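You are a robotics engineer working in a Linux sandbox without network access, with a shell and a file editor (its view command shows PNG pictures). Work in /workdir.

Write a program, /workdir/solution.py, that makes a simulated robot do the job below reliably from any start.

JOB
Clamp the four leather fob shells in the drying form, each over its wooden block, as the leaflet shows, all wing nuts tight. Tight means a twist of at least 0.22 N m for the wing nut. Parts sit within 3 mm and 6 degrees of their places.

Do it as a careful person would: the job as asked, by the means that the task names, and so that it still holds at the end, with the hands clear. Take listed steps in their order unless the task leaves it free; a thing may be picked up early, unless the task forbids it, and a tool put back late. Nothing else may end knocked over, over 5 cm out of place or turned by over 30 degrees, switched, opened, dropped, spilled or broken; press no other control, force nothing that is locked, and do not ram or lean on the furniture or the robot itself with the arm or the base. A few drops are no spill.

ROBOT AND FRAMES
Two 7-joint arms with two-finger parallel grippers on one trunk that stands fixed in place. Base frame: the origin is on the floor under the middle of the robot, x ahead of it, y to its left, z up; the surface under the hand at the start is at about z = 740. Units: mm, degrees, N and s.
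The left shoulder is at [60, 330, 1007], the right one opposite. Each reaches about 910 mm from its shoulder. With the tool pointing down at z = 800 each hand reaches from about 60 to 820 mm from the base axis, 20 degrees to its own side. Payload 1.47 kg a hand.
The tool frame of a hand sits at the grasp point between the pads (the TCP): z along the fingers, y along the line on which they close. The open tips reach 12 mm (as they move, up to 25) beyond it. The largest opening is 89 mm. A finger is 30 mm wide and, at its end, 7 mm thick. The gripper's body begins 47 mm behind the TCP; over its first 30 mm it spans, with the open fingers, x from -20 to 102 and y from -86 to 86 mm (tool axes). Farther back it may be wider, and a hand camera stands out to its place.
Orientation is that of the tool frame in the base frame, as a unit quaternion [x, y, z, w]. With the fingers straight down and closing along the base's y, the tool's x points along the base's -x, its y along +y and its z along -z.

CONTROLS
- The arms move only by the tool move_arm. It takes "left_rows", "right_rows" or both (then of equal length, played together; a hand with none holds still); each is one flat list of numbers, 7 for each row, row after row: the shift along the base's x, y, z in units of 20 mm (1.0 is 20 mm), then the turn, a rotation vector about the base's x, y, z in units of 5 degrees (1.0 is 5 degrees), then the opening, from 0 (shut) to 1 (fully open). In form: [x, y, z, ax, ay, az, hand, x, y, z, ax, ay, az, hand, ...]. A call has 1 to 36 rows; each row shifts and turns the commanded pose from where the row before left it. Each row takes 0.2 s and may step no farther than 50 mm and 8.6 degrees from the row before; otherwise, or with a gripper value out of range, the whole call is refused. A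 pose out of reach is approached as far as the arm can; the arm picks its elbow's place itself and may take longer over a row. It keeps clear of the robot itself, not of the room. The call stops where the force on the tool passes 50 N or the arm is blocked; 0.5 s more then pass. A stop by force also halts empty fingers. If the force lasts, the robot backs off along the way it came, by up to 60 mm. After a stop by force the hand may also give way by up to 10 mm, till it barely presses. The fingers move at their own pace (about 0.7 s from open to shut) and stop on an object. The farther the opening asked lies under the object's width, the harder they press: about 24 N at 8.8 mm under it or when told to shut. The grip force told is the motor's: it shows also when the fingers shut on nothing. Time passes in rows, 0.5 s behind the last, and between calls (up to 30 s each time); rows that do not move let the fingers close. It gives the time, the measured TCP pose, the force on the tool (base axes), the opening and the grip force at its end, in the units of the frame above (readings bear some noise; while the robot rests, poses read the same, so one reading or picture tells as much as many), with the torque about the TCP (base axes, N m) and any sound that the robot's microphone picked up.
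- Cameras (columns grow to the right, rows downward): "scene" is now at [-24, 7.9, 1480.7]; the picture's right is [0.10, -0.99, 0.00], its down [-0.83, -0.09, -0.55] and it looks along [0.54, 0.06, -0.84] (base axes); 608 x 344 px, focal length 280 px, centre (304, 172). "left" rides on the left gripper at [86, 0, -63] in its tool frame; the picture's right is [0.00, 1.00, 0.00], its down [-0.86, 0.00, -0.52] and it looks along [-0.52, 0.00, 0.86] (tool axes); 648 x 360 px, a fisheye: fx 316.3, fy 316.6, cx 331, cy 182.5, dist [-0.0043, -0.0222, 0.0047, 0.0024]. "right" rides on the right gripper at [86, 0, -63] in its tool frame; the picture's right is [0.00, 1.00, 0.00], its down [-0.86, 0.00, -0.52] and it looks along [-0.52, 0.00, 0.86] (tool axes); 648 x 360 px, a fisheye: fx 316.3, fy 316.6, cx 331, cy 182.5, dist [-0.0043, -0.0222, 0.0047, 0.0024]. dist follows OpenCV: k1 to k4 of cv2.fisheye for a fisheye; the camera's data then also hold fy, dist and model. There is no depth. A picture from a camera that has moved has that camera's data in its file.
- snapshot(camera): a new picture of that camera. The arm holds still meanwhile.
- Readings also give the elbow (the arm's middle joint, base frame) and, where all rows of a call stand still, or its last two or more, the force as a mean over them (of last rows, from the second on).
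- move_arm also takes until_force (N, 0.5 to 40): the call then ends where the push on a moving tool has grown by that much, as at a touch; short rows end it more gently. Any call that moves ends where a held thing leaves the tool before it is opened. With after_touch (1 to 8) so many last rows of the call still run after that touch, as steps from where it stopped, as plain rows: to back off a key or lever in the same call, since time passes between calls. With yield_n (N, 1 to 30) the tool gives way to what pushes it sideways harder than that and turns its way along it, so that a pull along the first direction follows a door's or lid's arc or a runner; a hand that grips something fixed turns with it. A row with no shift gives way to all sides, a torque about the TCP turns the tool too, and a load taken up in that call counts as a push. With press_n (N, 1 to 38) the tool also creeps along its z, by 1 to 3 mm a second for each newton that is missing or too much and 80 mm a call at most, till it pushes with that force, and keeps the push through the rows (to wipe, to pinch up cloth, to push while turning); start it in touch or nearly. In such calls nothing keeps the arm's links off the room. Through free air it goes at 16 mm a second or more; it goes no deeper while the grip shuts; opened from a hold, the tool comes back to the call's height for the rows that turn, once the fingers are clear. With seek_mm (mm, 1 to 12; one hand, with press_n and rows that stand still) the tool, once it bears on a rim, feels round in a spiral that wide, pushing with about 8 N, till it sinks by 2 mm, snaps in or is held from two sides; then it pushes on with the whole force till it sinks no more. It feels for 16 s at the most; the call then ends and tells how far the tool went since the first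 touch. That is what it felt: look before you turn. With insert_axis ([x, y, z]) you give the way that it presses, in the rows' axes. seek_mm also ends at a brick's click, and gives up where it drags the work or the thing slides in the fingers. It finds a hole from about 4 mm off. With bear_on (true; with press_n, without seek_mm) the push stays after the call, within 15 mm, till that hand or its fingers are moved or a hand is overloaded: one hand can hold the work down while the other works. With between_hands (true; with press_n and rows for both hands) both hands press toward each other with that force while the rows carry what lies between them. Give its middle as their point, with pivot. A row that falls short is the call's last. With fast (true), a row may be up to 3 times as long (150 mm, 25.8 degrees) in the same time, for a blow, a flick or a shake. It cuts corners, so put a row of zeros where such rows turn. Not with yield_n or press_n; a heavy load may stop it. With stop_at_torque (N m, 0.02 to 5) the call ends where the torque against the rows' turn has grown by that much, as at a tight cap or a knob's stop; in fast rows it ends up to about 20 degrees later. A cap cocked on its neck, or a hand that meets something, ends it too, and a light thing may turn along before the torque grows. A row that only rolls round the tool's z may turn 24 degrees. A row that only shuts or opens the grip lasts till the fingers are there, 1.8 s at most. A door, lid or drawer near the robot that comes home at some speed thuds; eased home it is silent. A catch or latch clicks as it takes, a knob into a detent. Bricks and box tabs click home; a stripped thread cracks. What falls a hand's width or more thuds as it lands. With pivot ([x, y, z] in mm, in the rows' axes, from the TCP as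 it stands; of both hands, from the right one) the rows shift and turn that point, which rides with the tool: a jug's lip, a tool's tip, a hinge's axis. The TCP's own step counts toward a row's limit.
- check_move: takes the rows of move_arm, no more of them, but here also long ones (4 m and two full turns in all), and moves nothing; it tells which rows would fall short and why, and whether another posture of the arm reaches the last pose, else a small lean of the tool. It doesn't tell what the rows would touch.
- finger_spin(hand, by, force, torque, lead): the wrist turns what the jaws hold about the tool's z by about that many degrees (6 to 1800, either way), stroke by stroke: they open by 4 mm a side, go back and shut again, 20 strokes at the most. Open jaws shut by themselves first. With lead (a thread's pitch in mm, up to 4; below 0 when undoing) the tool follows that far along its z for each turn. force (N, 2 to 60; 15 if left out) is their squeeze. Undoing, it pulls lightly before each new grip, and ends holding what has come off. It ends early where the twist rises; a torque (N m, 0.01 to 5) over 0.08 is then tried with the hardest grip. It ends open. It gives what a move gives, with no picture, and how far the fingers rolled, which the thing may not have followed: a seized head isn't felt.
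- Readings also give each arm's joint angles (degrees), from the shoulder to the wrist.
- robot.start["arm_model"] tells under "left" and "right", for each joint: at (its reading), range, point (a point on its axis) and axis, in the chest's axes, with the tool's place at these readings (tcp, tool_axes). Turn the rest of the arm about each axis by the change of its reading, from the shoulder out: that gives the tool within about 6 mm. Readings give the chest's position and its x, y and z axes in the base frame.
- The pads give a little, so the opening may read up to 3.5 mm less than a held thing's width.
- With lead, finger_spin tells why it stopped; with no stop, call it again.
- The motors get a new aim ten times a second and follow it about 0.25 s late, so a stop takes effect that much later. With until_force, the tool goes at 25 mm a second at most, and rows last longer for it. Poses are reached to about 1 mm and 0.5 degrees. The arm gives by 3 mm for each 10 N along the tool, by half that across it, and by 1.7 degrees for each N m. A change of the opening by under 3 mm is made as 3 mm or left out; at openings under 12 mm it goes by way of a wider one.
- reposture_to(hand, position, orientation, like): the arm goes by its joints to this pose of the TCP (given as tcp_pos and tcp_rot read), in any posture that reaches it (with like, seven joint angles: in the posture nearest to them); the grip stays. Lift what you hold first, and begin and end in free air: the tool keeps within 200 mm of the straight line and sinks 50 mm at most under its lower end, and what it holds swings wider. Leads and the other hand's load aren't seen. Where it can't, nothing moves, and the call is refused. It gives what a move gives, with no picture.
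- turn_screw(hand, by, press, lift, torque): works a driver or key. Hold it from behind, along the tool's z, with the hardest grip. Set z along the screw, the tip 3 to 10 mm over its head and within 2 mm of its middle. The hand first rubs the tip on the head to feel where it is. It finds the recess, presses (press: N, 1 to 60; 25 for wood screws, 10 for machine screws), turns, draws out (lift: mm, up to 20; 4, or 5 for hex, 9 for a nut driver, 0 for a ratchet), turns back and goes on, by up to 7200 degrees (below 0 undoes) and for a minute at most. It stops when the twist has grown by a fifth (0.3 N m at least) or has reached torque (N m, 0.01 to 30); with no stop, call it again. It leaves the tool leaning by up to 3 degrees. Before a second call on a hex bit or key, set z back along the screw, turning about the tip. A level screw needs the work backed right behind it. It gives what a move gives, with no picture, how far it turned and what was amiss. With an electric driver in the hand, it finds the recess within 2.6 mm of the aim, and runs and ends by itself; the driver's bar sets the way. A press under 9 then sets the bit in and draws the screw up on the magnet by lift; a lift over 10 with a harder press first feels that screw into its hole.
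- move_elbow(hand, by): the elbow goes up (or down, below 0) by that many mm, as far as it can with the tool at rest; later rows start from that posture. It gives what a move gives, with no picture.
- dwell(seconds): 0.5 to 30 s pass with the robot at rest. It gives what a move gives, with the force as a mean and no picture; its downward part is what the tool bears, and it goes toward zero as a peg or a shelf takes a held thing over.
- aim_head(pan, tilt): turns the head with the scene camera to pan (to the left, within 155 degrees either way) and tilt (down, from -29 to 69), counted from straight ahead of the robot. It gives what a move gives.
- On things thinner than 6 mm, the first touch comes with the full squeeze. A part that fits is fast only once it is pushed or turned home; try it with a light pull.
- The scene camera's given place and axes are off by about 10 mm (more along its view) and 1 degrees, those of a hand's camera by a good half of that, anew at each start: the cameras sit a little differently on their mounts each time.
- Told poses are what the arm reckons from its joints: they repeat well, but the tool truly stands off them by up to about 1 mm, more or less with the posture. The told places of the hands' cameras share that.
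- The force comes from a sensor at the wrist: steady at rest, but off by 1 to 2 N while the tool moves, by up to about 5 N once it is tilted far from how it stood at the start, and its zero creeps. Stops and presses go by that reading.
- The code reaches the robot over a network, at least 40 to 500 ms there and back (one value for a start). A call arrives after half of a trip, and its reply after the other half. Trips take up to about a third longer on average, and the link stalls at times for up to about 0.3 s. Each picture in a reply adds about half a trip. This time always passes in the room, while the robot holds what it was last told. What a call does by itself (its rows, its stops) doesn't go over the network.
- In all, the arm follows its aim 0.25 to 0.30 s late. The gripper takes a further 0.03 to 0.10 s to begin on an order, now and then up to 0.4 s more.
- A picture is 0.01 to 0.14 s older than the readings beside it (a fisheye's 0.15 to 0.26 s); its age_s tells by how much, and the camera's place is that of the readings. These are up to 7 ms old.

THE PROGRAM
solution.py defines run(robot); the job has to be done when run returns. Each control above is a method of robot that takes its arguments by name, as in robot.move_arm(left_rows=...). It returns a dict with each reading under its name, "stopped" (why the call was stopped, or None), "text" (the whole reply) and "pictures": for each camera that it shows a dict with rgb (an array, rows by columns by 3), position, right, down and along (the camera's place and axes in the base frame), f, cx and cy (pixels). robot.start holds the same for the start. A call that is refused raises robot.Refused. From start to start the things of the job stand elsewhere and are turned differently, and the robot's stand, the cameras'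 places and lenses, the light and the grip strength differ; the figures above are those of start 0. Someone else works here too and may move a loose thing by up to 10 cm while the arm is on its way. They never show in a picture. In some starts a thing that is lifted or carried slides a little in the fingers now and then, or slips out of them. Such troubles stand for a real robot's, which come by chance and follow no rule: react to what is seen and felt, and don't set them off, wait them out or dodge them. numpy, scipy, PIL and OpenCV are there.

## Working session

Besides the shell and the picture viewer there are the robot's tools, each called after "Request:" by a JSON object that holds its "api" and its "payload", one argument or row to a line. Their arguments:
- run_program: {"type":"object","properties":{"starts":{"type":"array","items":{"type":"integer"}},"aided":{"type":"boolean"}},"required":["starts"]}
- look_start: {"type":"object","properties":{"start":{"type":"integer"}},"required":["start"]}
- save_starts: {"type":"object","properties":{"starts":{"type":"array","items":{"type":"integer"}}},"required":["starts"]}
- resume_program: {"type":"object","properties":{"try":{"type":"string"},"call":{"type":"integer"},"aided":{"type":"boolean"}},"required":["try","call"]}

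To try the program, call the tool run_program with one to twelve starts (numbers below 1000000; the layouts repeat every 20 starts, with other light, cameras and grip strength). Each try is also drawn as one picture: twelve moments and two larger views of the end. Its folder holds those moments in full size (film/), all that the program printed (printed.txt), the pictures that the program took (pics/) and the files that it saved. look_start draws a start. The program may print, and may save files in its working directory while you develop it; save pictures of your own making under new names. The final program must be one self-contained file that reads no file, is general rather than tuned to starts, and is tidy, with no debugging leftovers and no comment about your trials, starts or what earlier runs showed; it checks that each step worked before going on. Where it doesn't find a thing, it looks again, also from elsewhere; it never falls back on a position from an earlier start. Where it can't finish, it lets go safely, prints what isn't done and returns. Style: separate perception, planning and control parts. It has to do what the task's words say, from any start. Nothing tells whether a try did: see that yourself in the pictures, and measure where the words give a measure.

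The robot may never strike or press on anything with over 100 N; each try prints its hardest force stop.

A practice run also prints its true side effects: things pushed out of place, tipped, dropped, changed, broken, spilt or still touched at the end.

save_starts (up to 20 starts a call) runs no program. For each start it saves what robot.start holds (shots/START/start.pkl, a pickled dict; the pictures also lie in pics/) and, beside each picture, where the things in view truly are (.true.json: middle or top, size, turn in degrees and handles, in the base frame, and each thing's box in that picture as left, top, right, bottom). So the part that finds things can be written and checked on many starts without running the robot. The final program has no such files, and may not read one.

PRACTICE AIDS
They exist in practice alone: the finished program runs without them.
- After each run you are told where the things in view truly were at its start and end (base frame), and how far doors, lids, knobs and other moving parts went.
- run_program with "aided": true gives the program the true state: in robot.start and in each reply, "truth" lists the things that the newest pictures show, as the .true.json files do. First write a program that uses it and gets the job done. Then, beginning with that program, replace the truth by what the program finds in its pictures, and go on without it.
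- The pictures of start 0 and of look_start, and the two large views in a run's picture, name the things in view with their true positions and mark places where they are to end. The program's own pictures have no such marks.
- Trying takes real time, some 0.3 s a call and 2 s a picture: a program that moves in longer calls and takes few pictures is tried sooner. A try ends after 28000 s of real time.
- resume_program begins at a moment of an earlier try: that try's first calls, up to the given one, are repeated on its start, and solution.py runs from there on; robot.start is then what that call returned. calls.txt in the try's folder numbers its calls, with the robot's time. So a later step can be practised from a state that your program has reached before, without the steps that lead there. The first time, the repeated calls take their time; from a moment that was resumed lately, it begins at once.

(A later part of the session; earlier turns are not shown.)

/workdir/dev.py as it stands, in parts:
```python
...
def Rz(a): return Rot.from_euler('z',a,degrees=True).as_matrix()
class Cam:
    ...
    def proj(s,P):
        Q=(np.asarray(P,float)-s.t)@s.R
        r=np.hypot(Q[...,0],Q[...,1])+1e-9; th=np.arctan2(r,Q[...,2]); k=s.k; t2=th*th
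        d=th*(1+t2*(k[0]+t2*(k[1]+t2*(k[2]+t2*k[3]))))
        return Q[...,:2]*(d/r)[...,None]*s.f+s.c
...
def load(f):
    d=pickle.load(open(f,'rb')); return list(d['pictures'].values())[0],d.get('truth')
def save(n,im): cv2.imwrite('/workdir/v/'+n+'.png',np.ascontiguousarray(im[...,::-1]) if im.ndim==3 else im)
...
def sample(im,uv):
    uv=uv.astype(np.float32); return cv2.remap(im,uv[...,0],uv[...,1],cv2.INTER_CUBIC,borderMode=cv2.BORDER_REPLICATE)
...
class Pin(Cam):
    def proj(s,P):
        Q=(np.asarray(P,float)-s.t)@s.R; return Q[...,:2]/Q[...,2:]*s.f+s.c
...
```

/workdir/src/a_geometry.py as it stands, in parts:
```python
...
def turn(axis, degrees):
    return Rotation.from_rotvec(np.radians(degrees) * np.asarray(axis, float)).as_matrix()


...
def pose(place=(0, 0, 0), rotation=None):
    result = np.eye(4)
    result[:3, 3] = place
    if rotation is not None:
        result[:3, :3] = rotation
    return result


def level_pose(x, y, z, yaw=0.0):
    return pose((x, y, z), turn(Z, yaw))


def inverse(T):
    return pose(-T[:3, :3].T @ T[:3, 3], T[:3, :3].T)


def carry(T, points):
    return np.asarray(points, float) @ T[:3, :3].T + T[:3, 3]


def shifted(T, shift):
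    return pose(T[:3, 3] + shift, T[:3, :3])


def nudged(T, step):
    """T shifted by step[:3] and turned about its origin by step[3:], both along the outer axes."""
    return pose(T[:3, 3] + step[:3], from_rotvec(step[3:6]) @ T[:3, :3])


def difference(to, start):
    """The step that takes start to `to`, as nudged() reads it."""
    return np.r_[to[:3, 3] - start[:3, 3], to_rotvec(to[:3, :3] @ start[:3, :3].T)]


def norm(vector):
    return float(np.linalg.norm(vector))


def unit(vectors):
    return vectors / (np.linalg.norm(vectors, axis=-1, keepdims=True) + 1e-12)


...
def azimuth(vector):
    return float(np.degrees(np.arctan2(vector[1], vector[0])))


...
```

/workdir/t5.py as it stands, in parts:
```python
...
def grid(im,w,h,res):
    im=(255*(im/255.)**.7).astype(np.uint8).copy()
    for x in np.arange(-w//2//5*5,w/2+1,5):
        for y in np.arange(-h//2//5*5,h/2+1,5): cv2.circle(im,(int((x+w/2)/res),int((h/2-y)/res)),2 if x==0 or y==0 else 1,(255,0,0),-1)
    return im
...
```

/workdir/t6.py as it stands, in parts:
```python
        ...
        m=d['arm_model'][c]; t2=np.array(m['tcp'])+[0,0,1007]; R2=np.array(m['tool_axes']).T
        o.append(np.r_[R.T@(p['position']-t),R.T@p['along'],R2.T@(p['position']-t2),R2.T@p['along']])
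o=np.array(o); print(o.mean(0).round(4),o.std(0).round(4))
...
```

View /workdir/v/c.png

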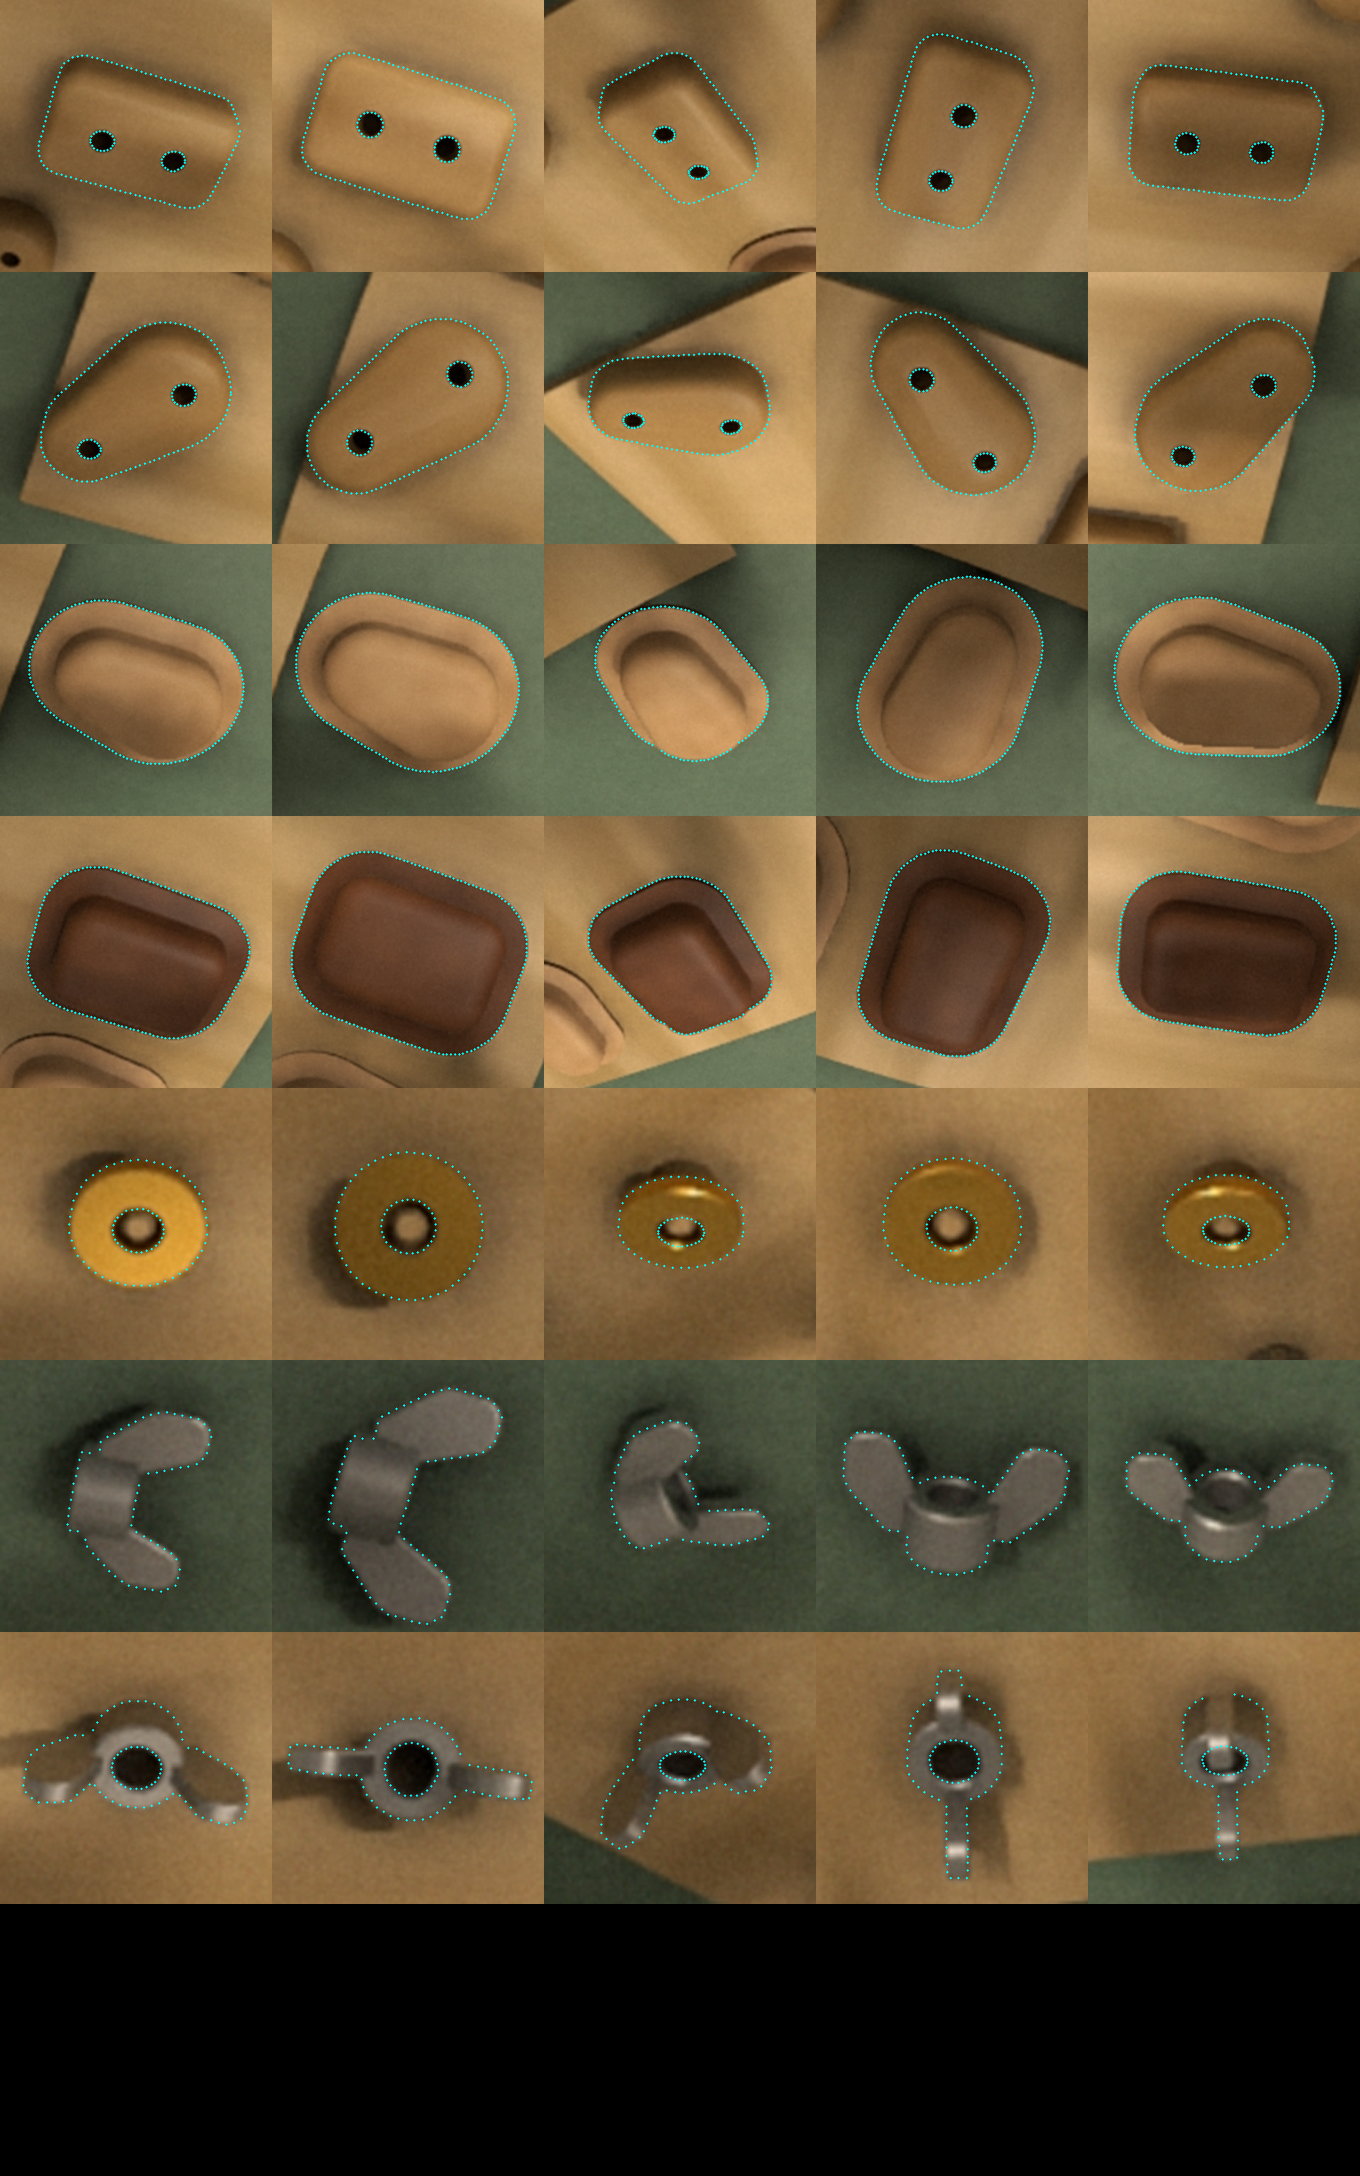

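```bash
cd /workdir; cat > t8.py <<'EOF'
from dev import *
ims=[]
for s in range(0,20):
    d=pickle.load(open(f'shots/{s}/start.pkl','rb'))
    ims.append(cv2.resize(d['pictures']['left' if s%4!=3 else 'right']['rgb'],None,fx=.7,fy=.7,interpolation=cv2.INTER_AREA))
save('a',np.vstack([np.hstack(ims[i:i+4]) for i in range(0,20,4)]))
EOF
python3 t8.py; python3 -c "import matplotlib; print(matplotlib.__version__)"; which gcc g++
```

```text
Traceback (most recent call last):
  File "<string>", line 1, in <module>
    import matplotlib; print(matplotlib.__version__)
    ^^^^^^^^^^^^^^^^^
ModuleNotFoundError: No module named 'matplotlib'
which: no gcc in (/usr/local/sbin:/usr/local/bin:/usr/sbin:/usr/bin:/sbin:/bin)
which: no g++ in (/usr/local/sbin:/usr/local/bin:/usr/sbin:/usr/bin:/sbin:/bin)
```

View /workdir/v/a.png

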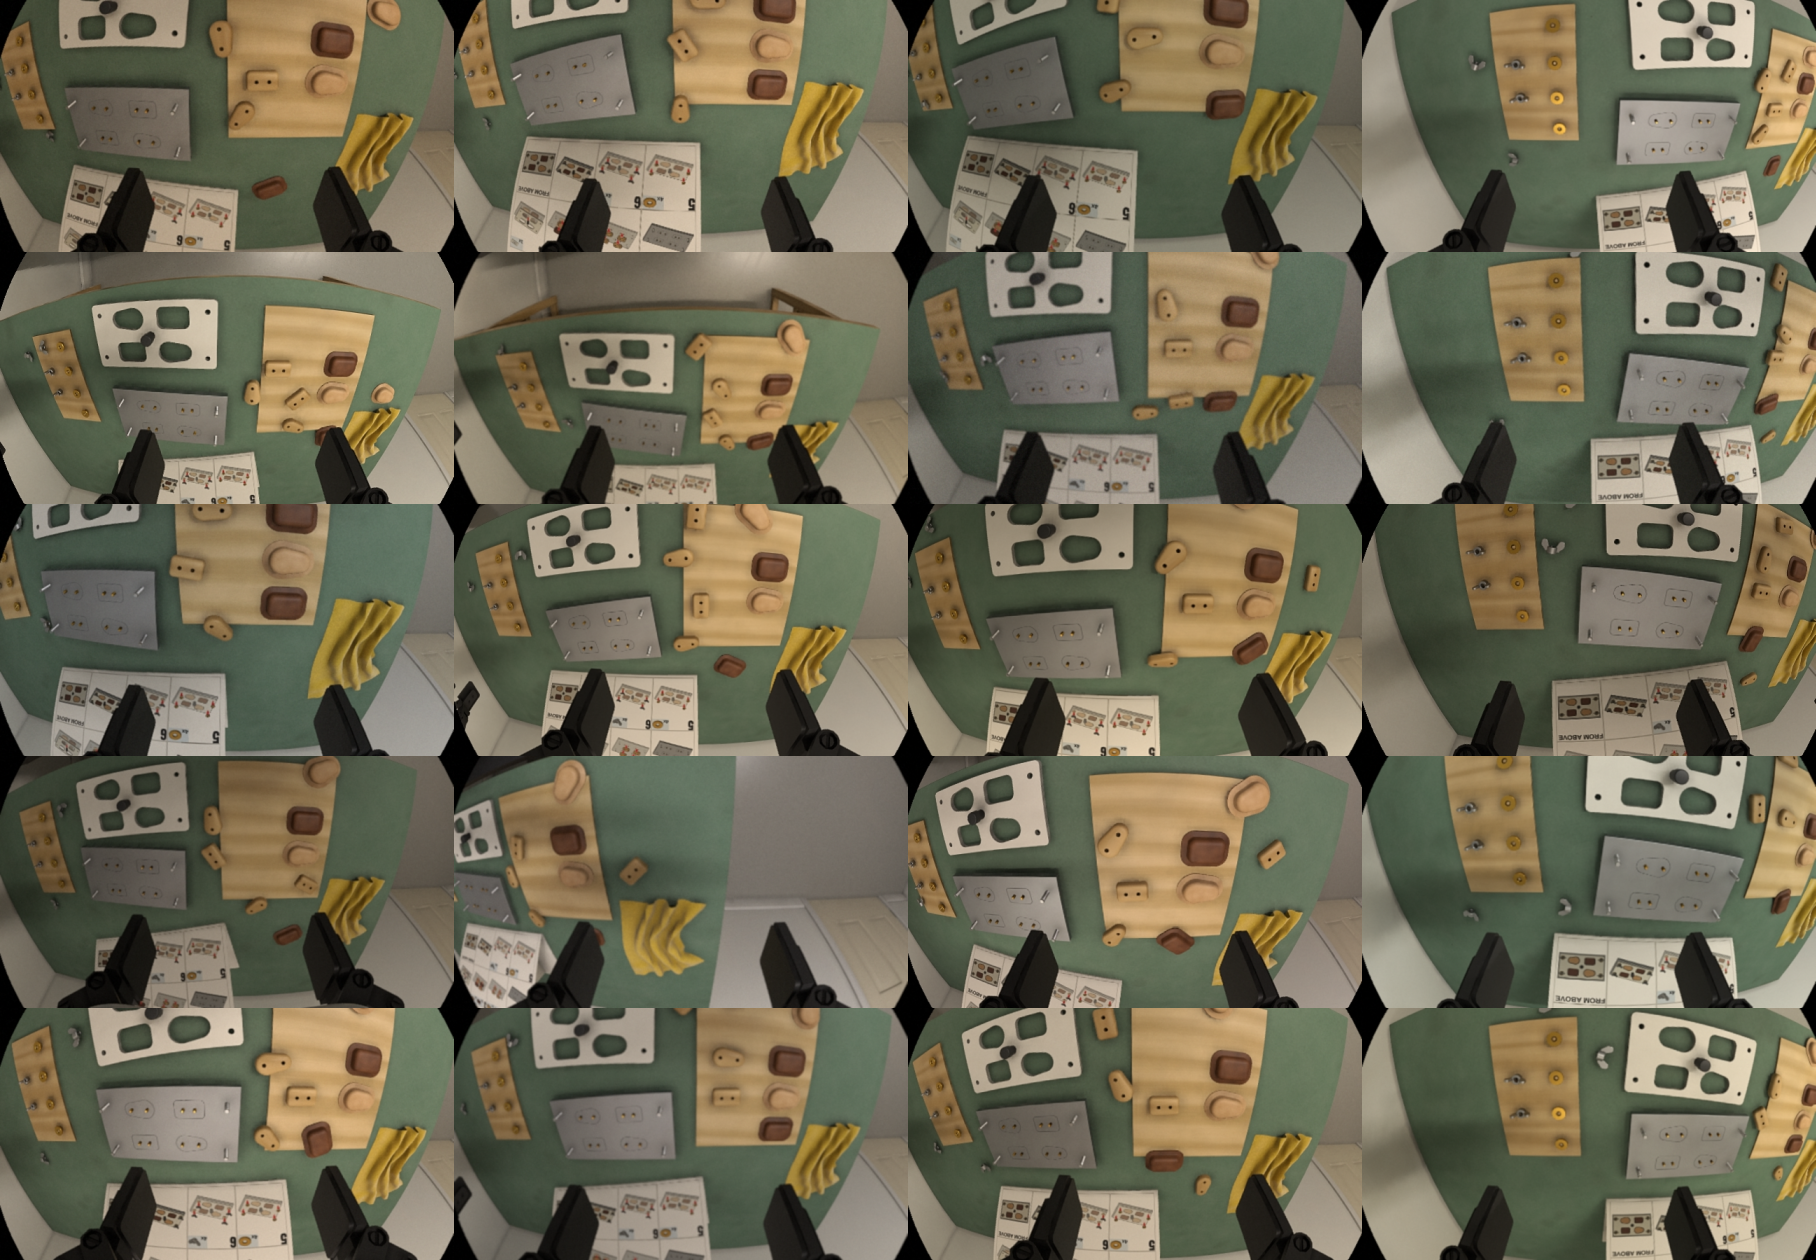

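```bash
cd /workdir; cat > t9.py <<'EOF'
from dev import *
import json,collections
S=collections.defaultdict(list)
for s in range(20):
    d=pickle.load(open(f'shots/{s}/start.pkl','rb'))
    for c in ['left','right','scene']:
        cam=(Pin if c=='scene' else Cam)(d['pictures'][c]); im=cv2.GaussianBlur(cam.rgb.astype(np.float32),(0,0),1.)+4
        L=np.log(im); F=np.dstack([L[...,1],L[...,0]-L[...,1],L[...,1]-L[...,2]])
        g=(L[...,1]-(L[...,0]+L[...,2])/2>.1)&(F[...,1]<-.03)&(im[...,1]>35); mat=np.median(F[g],0); S['mat'+(c=='scene')*'S'].append(mat)
        if c=='scene': continue
        for t in json.load(open(f'shots/{s}/pics/000_{c}.true.json'))['things']:
            n=t['name']; C=np.array(t['centre']); R=Rz(t['yaw'])
            def take(key,pts):
                P=np.array(pts,float)@R.T+C; uv=cam.proj(P)
                if (uv<[90,10]).any() or (uv>[570,240]).any(): return
                S[key].append(np.median(sample(F,uv[:,None])[:,0],0)-mat)
            if 'base' in n: take(n,[[x,0,-6] for x in range(-80,81,20)])
            elif 'frame' in n: take(n,[[x,0,-9] for x in(-100,-80,-60,60,80,100)])
            elif 'shell' in n: take(n,[[x,y,8] for x in(-10,0,10) for y in (-5,0,5)])
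            elif 'block' in n: take(n,[[0,y,7] for y in (-5,0,5)])
            elif 'washer' in n: take(n,[[8*np.cos(a),8*np.sin(a),2] for a in range(12)]); take('board R',[[0,32,-10],[30,0,-10]])
            if 'square leather' in n and t['tilt']==0 and abs(t['yaw']+90)<4: take('board L',[[60,y,-9] for y in(-30,0,30)])
for k,v in S.items():
    v=np.array(v); print('%22s'%k,len(v),' | '.join(' '.join('%5.2f'%x for x in np.percentile(v[:,i],[0,10,50,90,100])) for i in range(3)))
EOF
python3 t9.py
```

```text
                   mat 40  4.30  4.36  4.51  4.63  4.69 | -0.19 -0.17 -0.13 -0.10 -0.05 |  0.17  0.19  0.24  0.28  0.29
      drying form base 34  0.03  0.08  0.32  0.49  0.53 |  0.17  0.18  0.19  0.19  0.20 | -0.18 -0.17 -0.16 -0.14 -0.14
       oval form block 38 -0.15  0.22  0.32  0.44  0.54 |  0.11  0.33  0.37  0.40  0.41 |  0.06  0.16  0.22  0.27  0.28
     square form block 33 -0.24  0.18  0.33  0.41  0.59 |  0.19  0.36  0.37  0.40  0.41 |  0.11  0.17  0.21  0.24  0.25
    oval leather shell 27  0.05  0.38  0.44  0.51  0.57 |  0.37  0.37  0.38  0.39  0.42 |  0.10  0.11  0.14  0.16  0.17
  square leather shell 30 -0.58 -0.36 -0.24 -0.17 -0.09 |  0.48  0.51  0.54  0.57  0.59 |  0.02  0.04  0.10  0.16  0.18
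               board L 21  0.10  0.44  0.51  0.57  0.62 |  0.31  0.31  0.32  0.34  0.35 |  0.09  0.12  0.14  0.17  0.20
           clamp frame 22  0.45  0.54  0.67  0.75  0.80 |  0.20  0.20  0.20  0.21  0.21 | -0.13 -0.13 -0.12 -0.12 -0.11
          brass washer 72 -0.06 -0.01  0.12  0.39  0.58 |  0.34  0.38  0.43  0.45  0.46 |  0.19  0.29  0.61  0.71  0.75
               board R 67 -0.08  0.14  0.31  0.36  0.41 |  0.10  0.31  0.35  0.37  0.38 |  0.03  0.14  0.17  0.20  0.24
                  matS 20  4.37  4.39  4.50  4.57  4.66 | -0.19 -0.17 -0.13 -0.08 -0.07 |  0.18  0.21  0.23  0.28  0.29
```

```bash
cd /workdir; cat > src/b_shapes.py <<'EOF'
# ======================================================================================
# Shapes: what the parts look like and where they belong
# ======================================================================================

# Kinds of edge: a body's outline, a dark hole, the rim of a bright face, an engraved line.
OUTLINE, HOLE, RIM, LINE = range(4)


def outline(circles, grow=0.0, step=2.5):
    """Points and outward normals round the convex hull of circles (x, y, r), given anticlockwise."""
    circles = np.array(circles, float)
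    sides = [0.0]
    if len(circles) > 1:
        runs = np.roll(circles, -1, 0) - circles
        sides = np.arctan2(runs[:, 1], runs[:, 0]) - np.arccos(-runs[:, 2] / np.hypot(runs[:, 0], runs[:, 1]))
    points, normals = [], []
    for i, (x, y, r) in enumerate(circles):
        sweep = (sides[i] - sides[i - 1]) % (2 * np.pi) or 2 * np.pi
        count = int(max(sweep * r / step, sweep * 3) + 1)
        angles = sides[i - 1] + sweep * (np.arange(count) + 0.5) / count
        normals.append(np.c_[np.cos(angles), np.sin(angles)])
        points.append((x, y) + (r + grow) * normals[-1])
        if len(circles) > 1:
            side = np.array([np.cos(sides[i]), np.sin(sides[i])])
            ends = [c[:2] + (c[2] + grow) * side for c in (circles[i], circles[(i + 1) % len(circles)])]
            count = int(norm(ends[1] - ends[0]) / step + 1)
            points.append(np.linspace(*ends, 2 * count + 1)[1::2])
            normals.append(np.tile(side, (count, 1)))
    return np.vstack(points), np.vstack(normals)


def oblong(length, width, radius):
    corners = ((1, 1), (-1, 1), (-1, -1), (1, -1))
    return [(i * (length / 2 - radius), j * (width / 2 - radius), radius) for i, j in corners]


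def disc(radius, x=0.0, y=0.0):
    return [(x, y, radius)]


def placed(circles, T):
    return [(*carry(T, (x, y, 0))[:2], r) for x, y, r in circles]


def at_height(points, z):
    return np.c_[points, np.full(len(points), z)]


def solid(circles, profile):
    """A convex body as a stack of outlines; the profile lists (height, growth)."""
    return np.vstack([at_height(outline(circles, grow)[0], z) for z, grow in profile])


def box(xs, ys, zs):
    return np.array(list(itertools.product(xs, ys, zs)), float)


def domed(bottom, top, fillet, grow=0.0):
    angles = np.radians([0, 20, 40, 60, 75, 90])
    return [(bottom, grow)] + [(top - fillet * (1 - np.sin(a)), grow - fillet * (1 - np.cos(a))) for a in angles]


def mark(circles, z, style, grow=0.0, face=1, cut_out=False, step=2.5):
    """An edge on a level face, as rows of point, normal, the side it is seen from, and style."""
    points, normals = outline(circles, grow, step)
    normals = at_height(-normals if cut_out else normals, 0)
    return np.c_[at_height(points, z), normals, np.full(len(points), face), np.full(len(points), style)]


class Shape:
    """Convex bodies and edges on their faces. Only the `drawn` bodies show their outlines."""

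    def __init__(self, name, bodies, marks=(), drawn=None, period=360, colour=None):
        self.name, self.bodies, self.period, self.colour = name, bodies, period, colour
        self.drawn = bodies if drawn is None else drawn
        self.marks = np.vstack(marks) if marks else np.zeros((0, 8))
        self.points = np.vstack(bodies)
        self.middle = (self.points.min(0) + self.points.max(0)) / 2
        self.height = self.points[:, 2].max()
        self.radius = np.linalg.norm(self.points[:, :2], axis=1).max()

    def bottom(self, T):
        return carry(T, self.points)[:, 2].min()

    def centre(self, T):
        return carry(T, self.middle)

    def twins(self, T):
        """The poses in which the shape looks just as it does at T."""
        return [T @ level_pose(0, 0, 0, yaw) for yaw in np.arange(0, 360, self.period)]


# Colours are (log red / green, log green / blue), counted from the colour of the mat.
MAT, GREY, WOOD, TAN, BROWN, BRASS = np.array(
    [(0, 0), (0.19, -0.14), (0.37, 0.21), (0.38, 0.14), (0.54, 0.10), (0.43, 0.62)])

SQUARE = oblong(52, 33, 7)
OVAL = [(-10.3, 0, 17.4), (16.4, 0, 13.0)]
PIN_OFFSET = {"square": 10.0, "oval": 15.0}
FOOTPRINT = {"square": SQUARE, "oval": OVAL}

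# The origin of the base is in the middle of its top face, that of every other shape in its underside.
BASE_THICKNESS, FLANGE, FRAME_THICKNESS, WASHER_THICKNESS = 16.0, 2.0, 10.0, 4.0
PIN_HEIGHT, STUD_HEIGHT, KNOB_HEIGHT, BLOCK_HEIGHT, SHELL_HEIGHT = 10.0, 29.0, 28.0, 14.0, 17.0
HUB_RADIUS, HUB_HEIGHT, WING_SPAN, WING_TIP_HEIGHT, THREAD_PITCH = 8.3, 11.0, 38.0, 16.0, 1.25
SEATS = [("oval", level_pose(44.4, -34, 0)), ("square", level_pose(45, 34, 0)),
         ("oval", level_pose(-44.4, 34, 0, 180)), ("square", level_pose(-45, -34, 0))]
STUDS = [(108, 45), (-108, -45), (108, -45), (-108, 45)]


def block_shape(form):
    holes = [mark(disc(3.1, x), z, HOLE, face=face, step=1.0)
             for x in (-PIN_OFFSET[form], PIN_OFFSET[form]) for z, face in ((BLOCK_HEIGHT, 1), (0, -1))]
    return Shape(form + " block", [solid(FOOTPRINT[form], domed(0, BLOCK_HEIGHT, 5.3))], holes,
                 period=180 if form == "square" else 360, colour=WOOD)


def shell_shape(form):
    bodies = [solid(FOOTPRINT[form], [(0, 13.1), (FLANGE, 13.1)]),
              solid(FOOTPRINT[form], domed(FLANGE, SHELL_HEIGHT, 8.0, 3.0))]
    return Shape(form + " shell", bodies, period=180 if form == "square" else 360,
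                 colour=BROWN if form == "square" else TAN)


def stud_body(x, y, foot=0.0):
    return solid(disc(3.9, x, y), [(foot, 0), (STUD_HEIGHT - 1, 0), (STUD_HEIGHT, -0.9)])


def base_shape():
    plate = oblong(260, 150, 0.3)
    pins = [solid(placed(disc(2.6, x), seat), domed(0, PIN_HEIGHT, 1.5))
            for form, seat in SEATS for x in (-PIN_OFFSET[form], PIN_OFFSET[form])]
    marks = [mark(plate, 0, RIM, step=3.0)] + [mark(placed(FOOTPRINT[form], seat), 0, LINE) for form, seat in SEATS]
    bodies = [solid(plate, [(-BASE_THICKNESS, 0), (0, 0)])] + pins + [stud_body(x, y) for x, y in STUDS]
    return Shape("base", bodies, marks, drawn=pins, period=180, colour=GREY)


def frame_shape():
    plate, top = oblong(250, 135, 7.7), FRAME_THICKNESS
    knob = solid(disc(10.5), [(top, -2), (top + 13, 0), (top + KNOB_HEIGHT, 0)])
    marks = [mark(plate, top, RIM, step=3.0)]
    marks += [mark(placed(FOOTPRINT[form], seat), top, RIM, grow=4.6, cut_out=True) for form, seat in SEATS]
    marks += [mark(disc(4.6, x, y), top, RIM, cut_out=True) for x, y in STUDS]
    return Shape("frame", [solid(plate, [(0, 0), (top, 0)]), knob], marks, drawn=[], period=180, colour=GREY)


def nut_shape():
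    wing = np.array([(7, 3.2), (10.6, 3.2), (17.3, 9.8), (19, 13), (19, 19.4), (16.6, 22), (12.4, 22),
                     (10.4, 20.5), (6.4, 11.5)])
    wings = [np.vstack([np.c_[side * wing[:, 0], np.full(len(wing), y), wing[:, 1]] for y in (-1.7, 1.7)])
             for side in (-1, 1)]
    hub = solid(disc(HUB_RADIUS), [(0, 0), (HUB_HEIGHT, -0.2)])
    holes = [mark(disc(4.3), z, HOLE, face=face, step=1.0) for z, face in ((HUB_HEIGHT - 0.5, 1), (0, -1))]
    return Shape("wing nut", [hub] + wings, holes, period=180, colour=GREY)


BLOCK = {form: block_shape(form) for form in FOOTPRINT}
SHELL = {form: shell_shape(form) for form in FOOTPRINT}
BASE, FRAME, NUT = base_shape(), frame_shape(), nut_shape()
WASHER = Shape("washer", [solid(disc(12.1), [(0, -0.4), (0.5, 0), (3.5, 0), (WASHER_THICKNESS, -0.4)])],
               [mark(disc(4.5), z, HOLE, face=face, step=1.0) for z, face in ((WASHER_THICKNESS, 1), (0, -1))],
               period=30, colour=BRASS)


def fingertip(gap):
    """How far the tips reach beyond the TCP: the fingers swing on arms."""
    return float(np.interp(gap, (0, 18, 27, 40, 53, 71, 89), (24.4, 25.2, 25.0, 24.1, 22.5, 18.3, 12.3)))


def finger_bodies(gap):
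    """The two fingers in the tool frame."""
    tip, half = fingertip(gap), gap / 2
    finger = [box((-15, 15), (half, half + 7), (tip - 24, tip)),
              box((-15, 15), (half, half + 13), (tip - 52, tip - 22)),
              box((-18, 18), (max(half - 12, 0), half + 24), (-50, tip - 50))]
    return finger + [body * (1, -1, 1) for body in finger]

EOF
cat > src/c_perception.py <<'EOF'
# ======================================================================================
# Perception: shapes are found by colour, then laid onto the edges in the pictures
# ======================================================================================

CAMERA_MOUNT = pose((86.1, 0, -63), turn(Y, -31.15) @ turn(Z, 90))
FLAT = (20, 20, 5, 1, 1, 30)  # Spreads of a guessed pose: x, y, z in mm, turns about them in degrees.
LOOSE = (20, 20, 6, 12, 12, 30)


def blur(image, sigma):
    return cv2.GaussianBlur(image, (0, 0), sigma)


def sample(image, pixels):
    pixels = pixels.astype(np.float32)
    return cv2.remap(image, pixels[..., 0], pixels[..., 1], cv2.INTER_LINEAR, borderMode=cv2.BORDER_REPLICATE)


def fill_hull(image, pixels, value):
    cv2.fillConvexPoly(image, cv2.convexHull(np.round(pixels).astype(np.int32)), value)


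def round_kernel(size):
    return cv2.getStructuringElement(cv2.MORPH_ELLIPSE, (size, size))


class Grid:
    """A level map whose columns run along x and whose rows run along y."""

    def __init__(self, low, high, cell):
        self.low, self.cell = np.array(low[:2], float), cell
        self.columns, self.rows = ((np.array(high[:2]) - self.low) / cell + 1).astype(int)

    def pixels(self, points):
        return (np.asarray(points)[..., :2] - self.low) / self.cell

    def places(self, pixels):
        return np.asarray(pixels) * self.cell + self.low

    def all_places(self, z):
        places = self.places(np.dstack(np.meshgrid(np.arange(self.columns), np.arange(self.rows))))
        return np.dstack([places, np.full(places.shape[:2], z)])


class Optics:
    """What is learnt about one camera: how it sits on its mount, and how it shows the mat."""

    def __init__(self):
        self.correction = np.eye(4)
        self.mat_samples = []

    def mat_colour(self, tones):
        """The mat's colour as this camera shows it, over all its pictures that have much mat in them."""
        brightness, red, yellow = tones.reshape(-1, 3)[::7].T
        green = (yellow - red > 0.2) & (red < -0.03) & (brightness > np.log(40))
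        if green.mean() > 0.12:
            self.mat_samples.append((np.median(red[green]), np.median(yellow[green])))
        return np.median(self.mat_samples, axis=0) if self.mat_samples else np.array([-0.13, 0.24])


class View:
    """One picture with its camera. The gap of the fingers is given for a hand's camera."""

    def __init__(self, picture, optics, gap=None):
        axes = np.column_stack([picture["right"], picture["down"], picture["along"]])
        self.told = pose(picture["position"], Rotation.from_matrix(axes).as_matrix())
        self.tool = self.told @ inverse(CAMERA_MOUNT)
        self.optics, self.gap = optics, gap
        self.focal = np.array([picture["f"], picture.get("fy", picture["f"])])
        self.centre = np.array([picture["cx"], picture["cy"]])
        self.fisheye = picture["dist"] if picture.get("model") == "fisheye" else None
        self.rgb = blur(picture["rgb"].astype(np.float32), 0.7)
        self.size = np.array(self.rgb.shape[1::-1])
        logs = np.log(blur(self.rgb, 0.7) + 4)
        self.tones = np.dstack([logs[..., 1], logs[..., 0] - logs[..., 1], logs[..., 1] - logs[..., 2]])
        self.tones[..., 1:] -= optics.mat_colour(self.tones)
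        self.edge_maps = None

    @property
    def camera(self):
        return self.told @ self.optics.correction

    @property
    def eye(self):
        return self.camera[:3, 3]

    def project(self, points, camera=None):
        camera = self.camera if camera is None else camera
        seen = (np.asarray(points) - camera[:3, 3]) @ camera[:3, :3]
        if self.fisheye is None:
            return seen[..., :2] / np.maximum(seen[..., 2:], 1) * self.focal + self.centre
        radius = np.linalg.norm(seen[..., :2], axis=-1, keepdims=True) + 1e-9
        angle = np.arctan2(radius, seen[..., 2:])
        bent = angle * np.polyval(np.r_[self.fisheye[::-1], 1], np.minimum(angle, 1.4) ** 2)
        return seen[..., :2] * bent / radius * self.focal + self.centre

    def on_level(self, pixels, z):
        """Where the lines of sight through these pixels meet the level z."""
        plane = (np.asarray(pixels, float) - self.centre) / self.focal
        bent = np.linalg.norm(plane, axis=-1, keepdims=True) + 1e-9
        angle = np.arctan(bent)
        if self.fisheye is not None:
            for _ in range(8):
                angle = bent / np.polyval(np.r_[self.fisheye[::-1], 1], angle ** 2)
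        rays = np.concatenate([plane * np.sin(angle) / bent, np.cos(angle)], -1) @ self.camera[:3, :3].T
        return self.eye + rays * (z - self.eye[2]) / np.minimum(rays[..., 2:], -1e-3)

    def hidden(self, covers=()):
        """Mask of what the picture's border, the fingers and the covers (shape, pose) hide."""
        mask = np.ones(self.size[::-1], np.uint8)
        mask[1:-1, 1:-1] = 0
        bodies = [carry(T, body) for shape, T in covers for body in shape.bodies]
        if self.gap is not None:
            bodies += [carry(self.tool, body) for body in finger_bodies(self.gap)]
            columns, rows = np.meshgrid(np.arange(self.size[0]), np.arange(self.size[1]))
            mask[np.hypot(columns - self.centre[0], rows - self.centre[1]) > self.focal[0]] = 1
        for body in bodies:
            fill_hull(mask, self.project(body), 1)
        return cv2.dilate(mask, round_kernel(7)).astype(np.float32)

    def from_above(self, grid, z, covers=()):
        """The tones of the level z on a grid, and where they are known."""
        pixels = self.project(grid.all_places(z))
        return sample(self.tones, pixels), sample(self.hidden(covers), pixels) < 0.5

    def oriented_edges(self):
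        """How much edge there is near each pixel across each of eight directions, from 0 to 1."""
        if self.edge_maps is None:
            scaled = self.tones * np.float32((1, 2, 1.5))
            dx, dy = (cv2.Sobel(scaled, -1, i, 1 - i) / 8 for i in (1, 0))
            across = [np.linalg.norm(dx * np.cos(a) + dy * np.sin(a), axis=2) for a in np.arange(8) * np.pi / 8]
            self.edge_maps = np.array([
                blur(cv2.dilate(np.tanh(np.maximum(across[k] - across[(k + 4) % 8], 0) / 0.05).astype(np.float32),
                                round_kernel(3)), 0.8) for k in range(8)])
        return self.edge_maps


def edge_normals(corners):
    sides = np.roll(corners, -1, 0) - corners
    return unit(np.c_[sides[:, 1], -sides[:, 0]])


def contour(shape, T, view, step=3.0):
    """The shape's edges as the view would show them: points of the shape, normals in the picture, styles."""
    hulls = []
    for body in shape.drawn:
        pixels = view.project(carry(T, body))
        order = cv2.convexHull(pixels.astype(np.float32), returnPoints=False)[:, 0]
        hulls.append((body[order], pixels[order]))
    rows = []
    for points, corners in hulls:
        lengths = np.linalg.norm(np.roll(corners, -1, 0) - corners, axis=1)
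        run = np.r_[0, np.cumsum(lengths)]
        along = np.arange(step / 2, run[-1], step)
        side = np.searchsorted(run, along) - 1
        share = ((along - run[side]) / lengths[side])[:, None]
        between = points[side] + share * (np.roll(points, -1, 0) - points)[side]
        pixels = corners[side] + share * (np.roll(corners, -1, 0) - corners)[side]
        outside = np.ones(len(side), bool)
        for _, other in hulls:
            if other is not corners:
                normals = edge_normals(other)
                outside &= (pixels @ normals.T - (other * normals).sum(1)).max(1) > 1
        rows.append(np.c_[between, edge_normals(corners)[side], np.full(len(side), OUTLINE)][outside])
    marks = shape.marks[unit(view.eye - carry(T, shape.marks[:, :3])) @ T[:3, 2] * shape.marks[:, 6] > 0.3]
    places, outward = carry(T, marks[:, :3]), marks[:, 3:6] @ T[:3, :3].T
    tangents = view.project(places + 0.1 * np.cross(T[:3, 2], outward)) - view.project(places)
    rows.append(np.c_[marks[:, :3], unit(np.c_[-tangents[:, 1], tangents[:, 0]]) * marks[:, 6:7], marks[:, 7]])
    rows = np.vstack(rows)
    return rows[:, :3], rows[:, 3:5], rows[:, 5].astype(int)


class Edges:
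    """For each visible point of a shape's contour, the best edge of the picture within `reach` pixels."""

    def __init__(self, shape, T, view, hidden, reach):
        points, normals, styles = contour(shape, T, view)
        pixels = view.project(carry(T, points))
        visible = sample(hidden, pixels[:, None])[:, 0] < 0.5 if len(points) else np.zeros(0, bool)
        self.view, self.total = view, len(points)
        self.points, self.normals, self.styles = points[visible], normals[visible], styles[visible]
        self.found, self.strength = pixels[visible], np.zeros(visible.sum())
        if visible.any():
            self._search(reach)

    def _search(self, reach):
        offsets = np.arange(-reach - 2.5, reach + 2.51, 0.5)
        colours = sample(self.view.rgb, self.found[:, None] + offsets[:, None] * self.normals[:, None])
        colours /= colours.mean(1, keepdims=True) + 12
        change = colours[:, 6:-2] - colours[:, 2:-6]
        brighter = change.mean(2)
        hue = np.hypot(change[..., 0] - change[..., 1], 0.7 * (change[..., 1] - change[..., 2]))
        groove = ((colours[:, 8:] + colours[:, :-8]) / 2 - colours[:, 4:-4]).mean(2)
        response = np.choose(self.styles[:, None], [np.hypot(brighter, 2.5 * hue), brighter, -brighter, 2 * groove])
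        offsets = offsets[4:-4]
        peak = (response[:, 1:-1] >= response[:, :-2]) & (response[:, 1:-1] > response[:, 2:])
        merit = np.where(peak, response[:, 1:-1], 0) * np.exp(-0.5 * (offsets[1:-1] / reach) ** 2)
        best, index = merit.argmax(1) + 1, np.arange(len(merit))
        before, top, after = (response[index, best + k] for k in (-1, 0, 1))
        fine = np.clip((after - before) / (2 * np.maximum(2 * top - before - after, 1e-6)), -1, 1)
        self.found = self.found + (offsets[best] + 0.5 * fine)[:, None] * self.normals
        self.strength = np.where(merit.max(1) > 0, np.clip((top - 0.025) / 0.1, 0, 1), 0)

    def misses(self, T, camera=None):
        return ((self.view.project(carry(T, self.points), camera) - self.found) * self.normals).sum(1)

    def agreement(self, T):
        return np.sqrt(self.strength) * np.exp(-0.5 * (self.misses(T) / 1.0) ** 2)


def robust_step(misses, weights, offset, spread, softness):
    """Gauss-Newton step for misses(step), drawn toward -offset with the given spread."""
    step, probe = np.zeros(len(offset)), 0.02
    start = misses(step)
    slopes = np.column_stack([(misses(probe * axis) - start) / probe for axis in np.eye(len(step))])
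    prior = np.diag(1 / np.square(np.asarray(spread, float)))
    for _ in range(6):
        weighted = slopes.T * weights / (1 + ((start + slopes @ step) / softness) ** 2)
        step = -np.linalg.solve(weighted @ slopes + prior, weighted @ start + prior @ offset)
    return step


class Sighting:
    """A fitted pose. `quality` is the share of the visible contour that lies on edges of the picture."""

    def __init__(self, shape, T, quality=0.0, visible=0.0, holes=1.0):
        self.shape, self.pose, self.quality, self.visible, self.holes = shape, T, quality, visible, holes

    @property
    def centre(self):
        return self.shape.centre(self.pose)


def fit(shape, guess, views, spread, reaches=(6, 4, 2, 2), covers=(), axes=np.eye(3), start=None):
    """Lay the shape onto the views. The spread of the guess is given along `axes`."""
    both_axes = np.kron(np.eye(2), axes)
    hidden = [view.hidden(covers) for view in views]
    T = guess if start is None else start
    for reach in reaches:
        edges = [Edges(shape, T, view, mask, reach) for view, mask in zip(views, hidden)]
        weights = np.concatenate([e.strength * np.where(e.styles == HOLE, 2, 1) for e in edges])
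        step = robust_step(lambda s: np.concatenate([e.misses(nudged(T, both_axes @ s)) for e in edges]),
                           weights, both_axes.T @ difference(T, guess), spread, max(reach / 3, 0.7))
        T = nudged(T, both_axes @ step)
    agreements = [e.agreement(T) for e in edges]
    on_holes = np.concatenate([a[e.styles == HOLE] for a, e in zip(agreements, edges)])
    quality = min((a.mean() for a in agreements if len(a) >= 10), default=0.0)
    visible = max(len(e.points) / max(e.total, 1) for e in edges)
    return Sighting(shape, T, quality, visible, on_holes.mean() if len(on_holes) >= 10 else 1.0)


def slide(shape, guesses, view, reach, covers=()):
    """Slide each guess over the picture by up to `reach` mm. Gives the best level shift of each, best first."""
    maps = view.oriented_edges()
    hidden = view.hidden(covers) > 0.5
    maps = np.where(hidden, np.float32(0.25), maps)
    results = []
    for T in guesses:
        middle = shape.centre(T)
        scale = view.focal[0] / norm(middle - view.eye)
        steps = np.unique(np.round(np.linspace(-reach * scale, reach * scale, 25)).astype(int))
        shifts = np.array(list(itertools.product(steps, steps)))
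        points, normals, _ = contour(shape, T, view)
        keep = slice(None, None, len(points) // 150 + 1)
        pixels = np.round(view.project(carry(T, points[keep]))).astype(int)[:, None] + shifts
        pixels = np.clip(pixels, 0, view.size - 1)
        direction = np.round(np.arctan2(normals[keep, 1], normals[keep, 0]) / (np.pi / 8)).astype(int) % 8
        scores = maps[direction[:, None], pixels[..., 1], pixels[..., 0]].sum(0) / max(len(pixels), 1)
        moved = view.on_level(view.project(middle) + shifts[scores.argmax()], middle[2])
        results.append((scores.max(), shifted(T, moved - middle)))
    return [T for _, T in sorted(results, key=lambda result: -result[0])]


def colour_of(shape, T, view, covers=()):
    """Median colour of the picture within the shape's outline."""
    mask = np.zeros(view.size[::-1], np.uint8)
    for body in shape.bodies:
        fill_hull(mask, view.project(carry(T, body)), 1)
    inside = (cv2.erode(mask, round_kernel(3)) > 0) & (view.hidden(covers) < 0.5)
    return np.median(view.tones[inside][:, 1:], axis=0) if inside.any() else MAT


def calibrate(views, shape, guess):
    """Fit the camera's place on its mount and the level shape's pose to views from several sides."""
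    optics, T = views[0].optics, guess
    hidden = [view.hidden() for view in views]
    for reach in (16, 12, 8, 5, 3, 2, 2):
        edges = [Edges(shape, T, view, mask, reach) for view, mask in zip(views, hidden)]

        def misses(step):
            correction = nudged(optics.correction, step[6:])
            return np.concatenate([e.misses(nudged(T, step[:6]), e.view.told @ correction) for e in edges])

        offset = np.r_[difference(T, guess), difference(optics.correction, np.eye(4))]
        spread = (30, 30, 10, 0.005, 0.005, 10, 5, 5, 5, 0.6, 0.6, 0.6)
        step = robust_step(misses, np.concatenate([e.strength for e in edges]), offset, spread, max(reach / 3, 0.7))
        T, optics.correction = nudged(T, step[:6]), nudged(optics.correction, step[6:])
    return Sighting(shape, T, np.median([e.agreement(T).mean() for e in edges if len(e.points)]), 1.0)

EOF
cat > lib.py <<'EOF'
import pickle,json,glob,os,sys,time
for f in sorted(glob.glob('/workdir/src/[a-f]_*.py')): exec(compile(open(f).read(),f,'exec'))
def loadp(f):
    d=pickle.load(open(f,'rb')); return list(d['pictures'].values())[0]
def save(n,im): cv2.imwrite('/workdir/v/'+n+'.png',np.ascontiguousarray(im[...,::-1]) if im.ndim==3 else im)
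def draw(view,items,sc=1.5,mask=False,im=None):
    im=np.clip(view.rgb,0,255).astype(np.uint8) if im is None else im
    im=cv2.resize((255*(im/255.)**.8).astype(np.uint8),None,fx=sc,fy=sc,interpolation=cv2.INTER_CUBIC)
    if mask:
        m=cv2.resize(view.hidden(),None,fx=sc,fy=sc)>.5; im[cv2.Canny(m.astype(np.uint8)*255,50,100)>0]=(255,0,0)
    for sh,T in items:
        P,n,K=contour(sh,T,view); uv=view.project(carry(T,P))
        for u in uv:
            x,y=np.round((u+.5)*sc-.5).astype(int)
            if 0<=x<im.shape[1] and 0<=y<im.shape[0]: im[y,x]=(0,255,255)
    return im
np.set_printoptions(precision=2,suppress=True,linewidth=200)
EOF
cat > t10.py <<'EOF'
exec(open('lib.py').read())
D='runs/003_start0/'; o=Optics()
V=[View(loadp(D+f'c_{k:02d}.pkl'),o,88.9) for k in range(16)]
for idx in ([8,9,10,11,12,13,14,15],[8,9,12,14],[9,10,13],[8,11,14]):
    o.correction=np.eye(4); t=time.time()
    s=calibrate([V[i] for i in idx],FRAME,level_pose(333,-24,740,-96)); print(idx,s.pose[:3,3],azimuth(s.pose[:3,0]),s.quality,difference(o.correction,np.eye(4)),time.time()-t)
calibrate(V[8:],FRAME,level_pose(333,-24,740,-96))
for k in range(8):
    s=fit(BASE,level_pose(544,-43,756,-95),[V[k]],(20,20,5,.01,.01,30)); print(k,s.pose[:3,3],azimuth(s.pose[:3,0]),s.quality,s.visible)
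b=fit(BASE,level_pose(544,-43,756,-95),V[:8],(20,20,5,.01,.01,30))
for body in BASE.bodies[1:]:
    sh=Shape('p',[body]); s=fit(sh,b.pose,V[:8],(2,2,2,.001,.001,.001),(3,2,2)); print(sh.middle,(inverse(b.pose)@s.pose)[:3,3],s.quality)
save('a',np.hstack([draw(V[2],[(BASE,b.pose)],mask=True),draw(View(loadp(D+'f_3.pkl'),Optics(),30.7),[],mask=True)]))
EOF
python3 t10.py
```

```text
[8, 9, 10, 11, 12, 13, 14, 15] [329.15 -25.14 740.71] -97.35121327636116 0.9696151918976242 [-0.87  3.08  0.51 -0.44  0.01  0.25] 0.2907125949859619
[8, 9, 12, 14] [329.19 -25.14 740.34] -97.4919695142608 0.9763417343770142 [-0.65  3.03  0.78 -0.44 -0.04  0.38] 0.1347050666809082
[9, 10, 13] [329.2  -25.17 740.64] -97.35728302537292 0.9741934812367055 [-0.79  3.18  0.57 -0.4  -0.03  0.25] 0.10398173332214355
[8, 11, 14] [329.04 -25.15 741.22] -97.3833371302024 0.9711050879284691 [-0.81  3.38  0.01 -0.43 -0.    0.29] 0.09437203407287598
0 [543.61 -42.4  756.01] -94.65123472441405 0.9142074702860317 0.9442724458204335
1 [543.83 -42.56 756.14] -94.66979053247923 0.9245412234254239 0.9361370716510904
2 [543.61 -42.35 756.33] -94.65589711297453 0.8274405937058663 0.9847328244274809
3 [543.47 -42.2  755.7 ] -94.68891830842695 0.9289418119257277 0.9233176838810642
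4 [543.19 -42.08 755.69] -94.6885691148723 0.9225297831670369 0.9198113207547169
5 [542.97 -42.49 755.55] -94.67544390271644 0.944636521304827 0.9681020733652312
6 [542.72 -42.53 755.43] -94.67025530369243 0.9194062460939318 0.9341692789968652
7 [542.92 -42.5  755.54] -94.67161932017378 0.929424345724367 0.9301587301587302
[ 29.38 -34.     5.  ] [-0.26 -0.12  0.3 ] 0.80024087087058
[ 59.38 -34.     5.  ] [-0.32 -0.02 -0.03] 0.7468996037774002
[34.98 34.    5.  ] [ 0.07 -0.03 -0.  ] 0.8185847894829785
[54.98 34.    5.  ] [ 0.06 -0.09 -0.04] 0.8002611490479494
[-29.42  34.     5.  ] [ 0.45 -0.14  0.03] 0.7141390575452498
[-59.42  34.     5.  ] [ 0.4  -0.14 -0.15] 0.7559726161788436
[-55.02 -34.     5.  ] [ 0.04 -0.19 -0.04] 0.7561731845294268
[-35.02 -34.     5.  ] [ 0.12 -0.12  0.21] 0.8190411160942598
[107.97  45.    14.5 ] [ 1.1  1.8 -0.9] 0.43361135742879353
[-108.03  -45.     14.5 ] [ 0.07 -0.18  1.07] 0.8206810344635045
[107.97 -45.    14.5 ] [0.34 0.46 0.55] 0.429533172579626
[-108.03   45.     14.5 ] [ 0.05 -0.24  0.94] 0.7367943368953358
```

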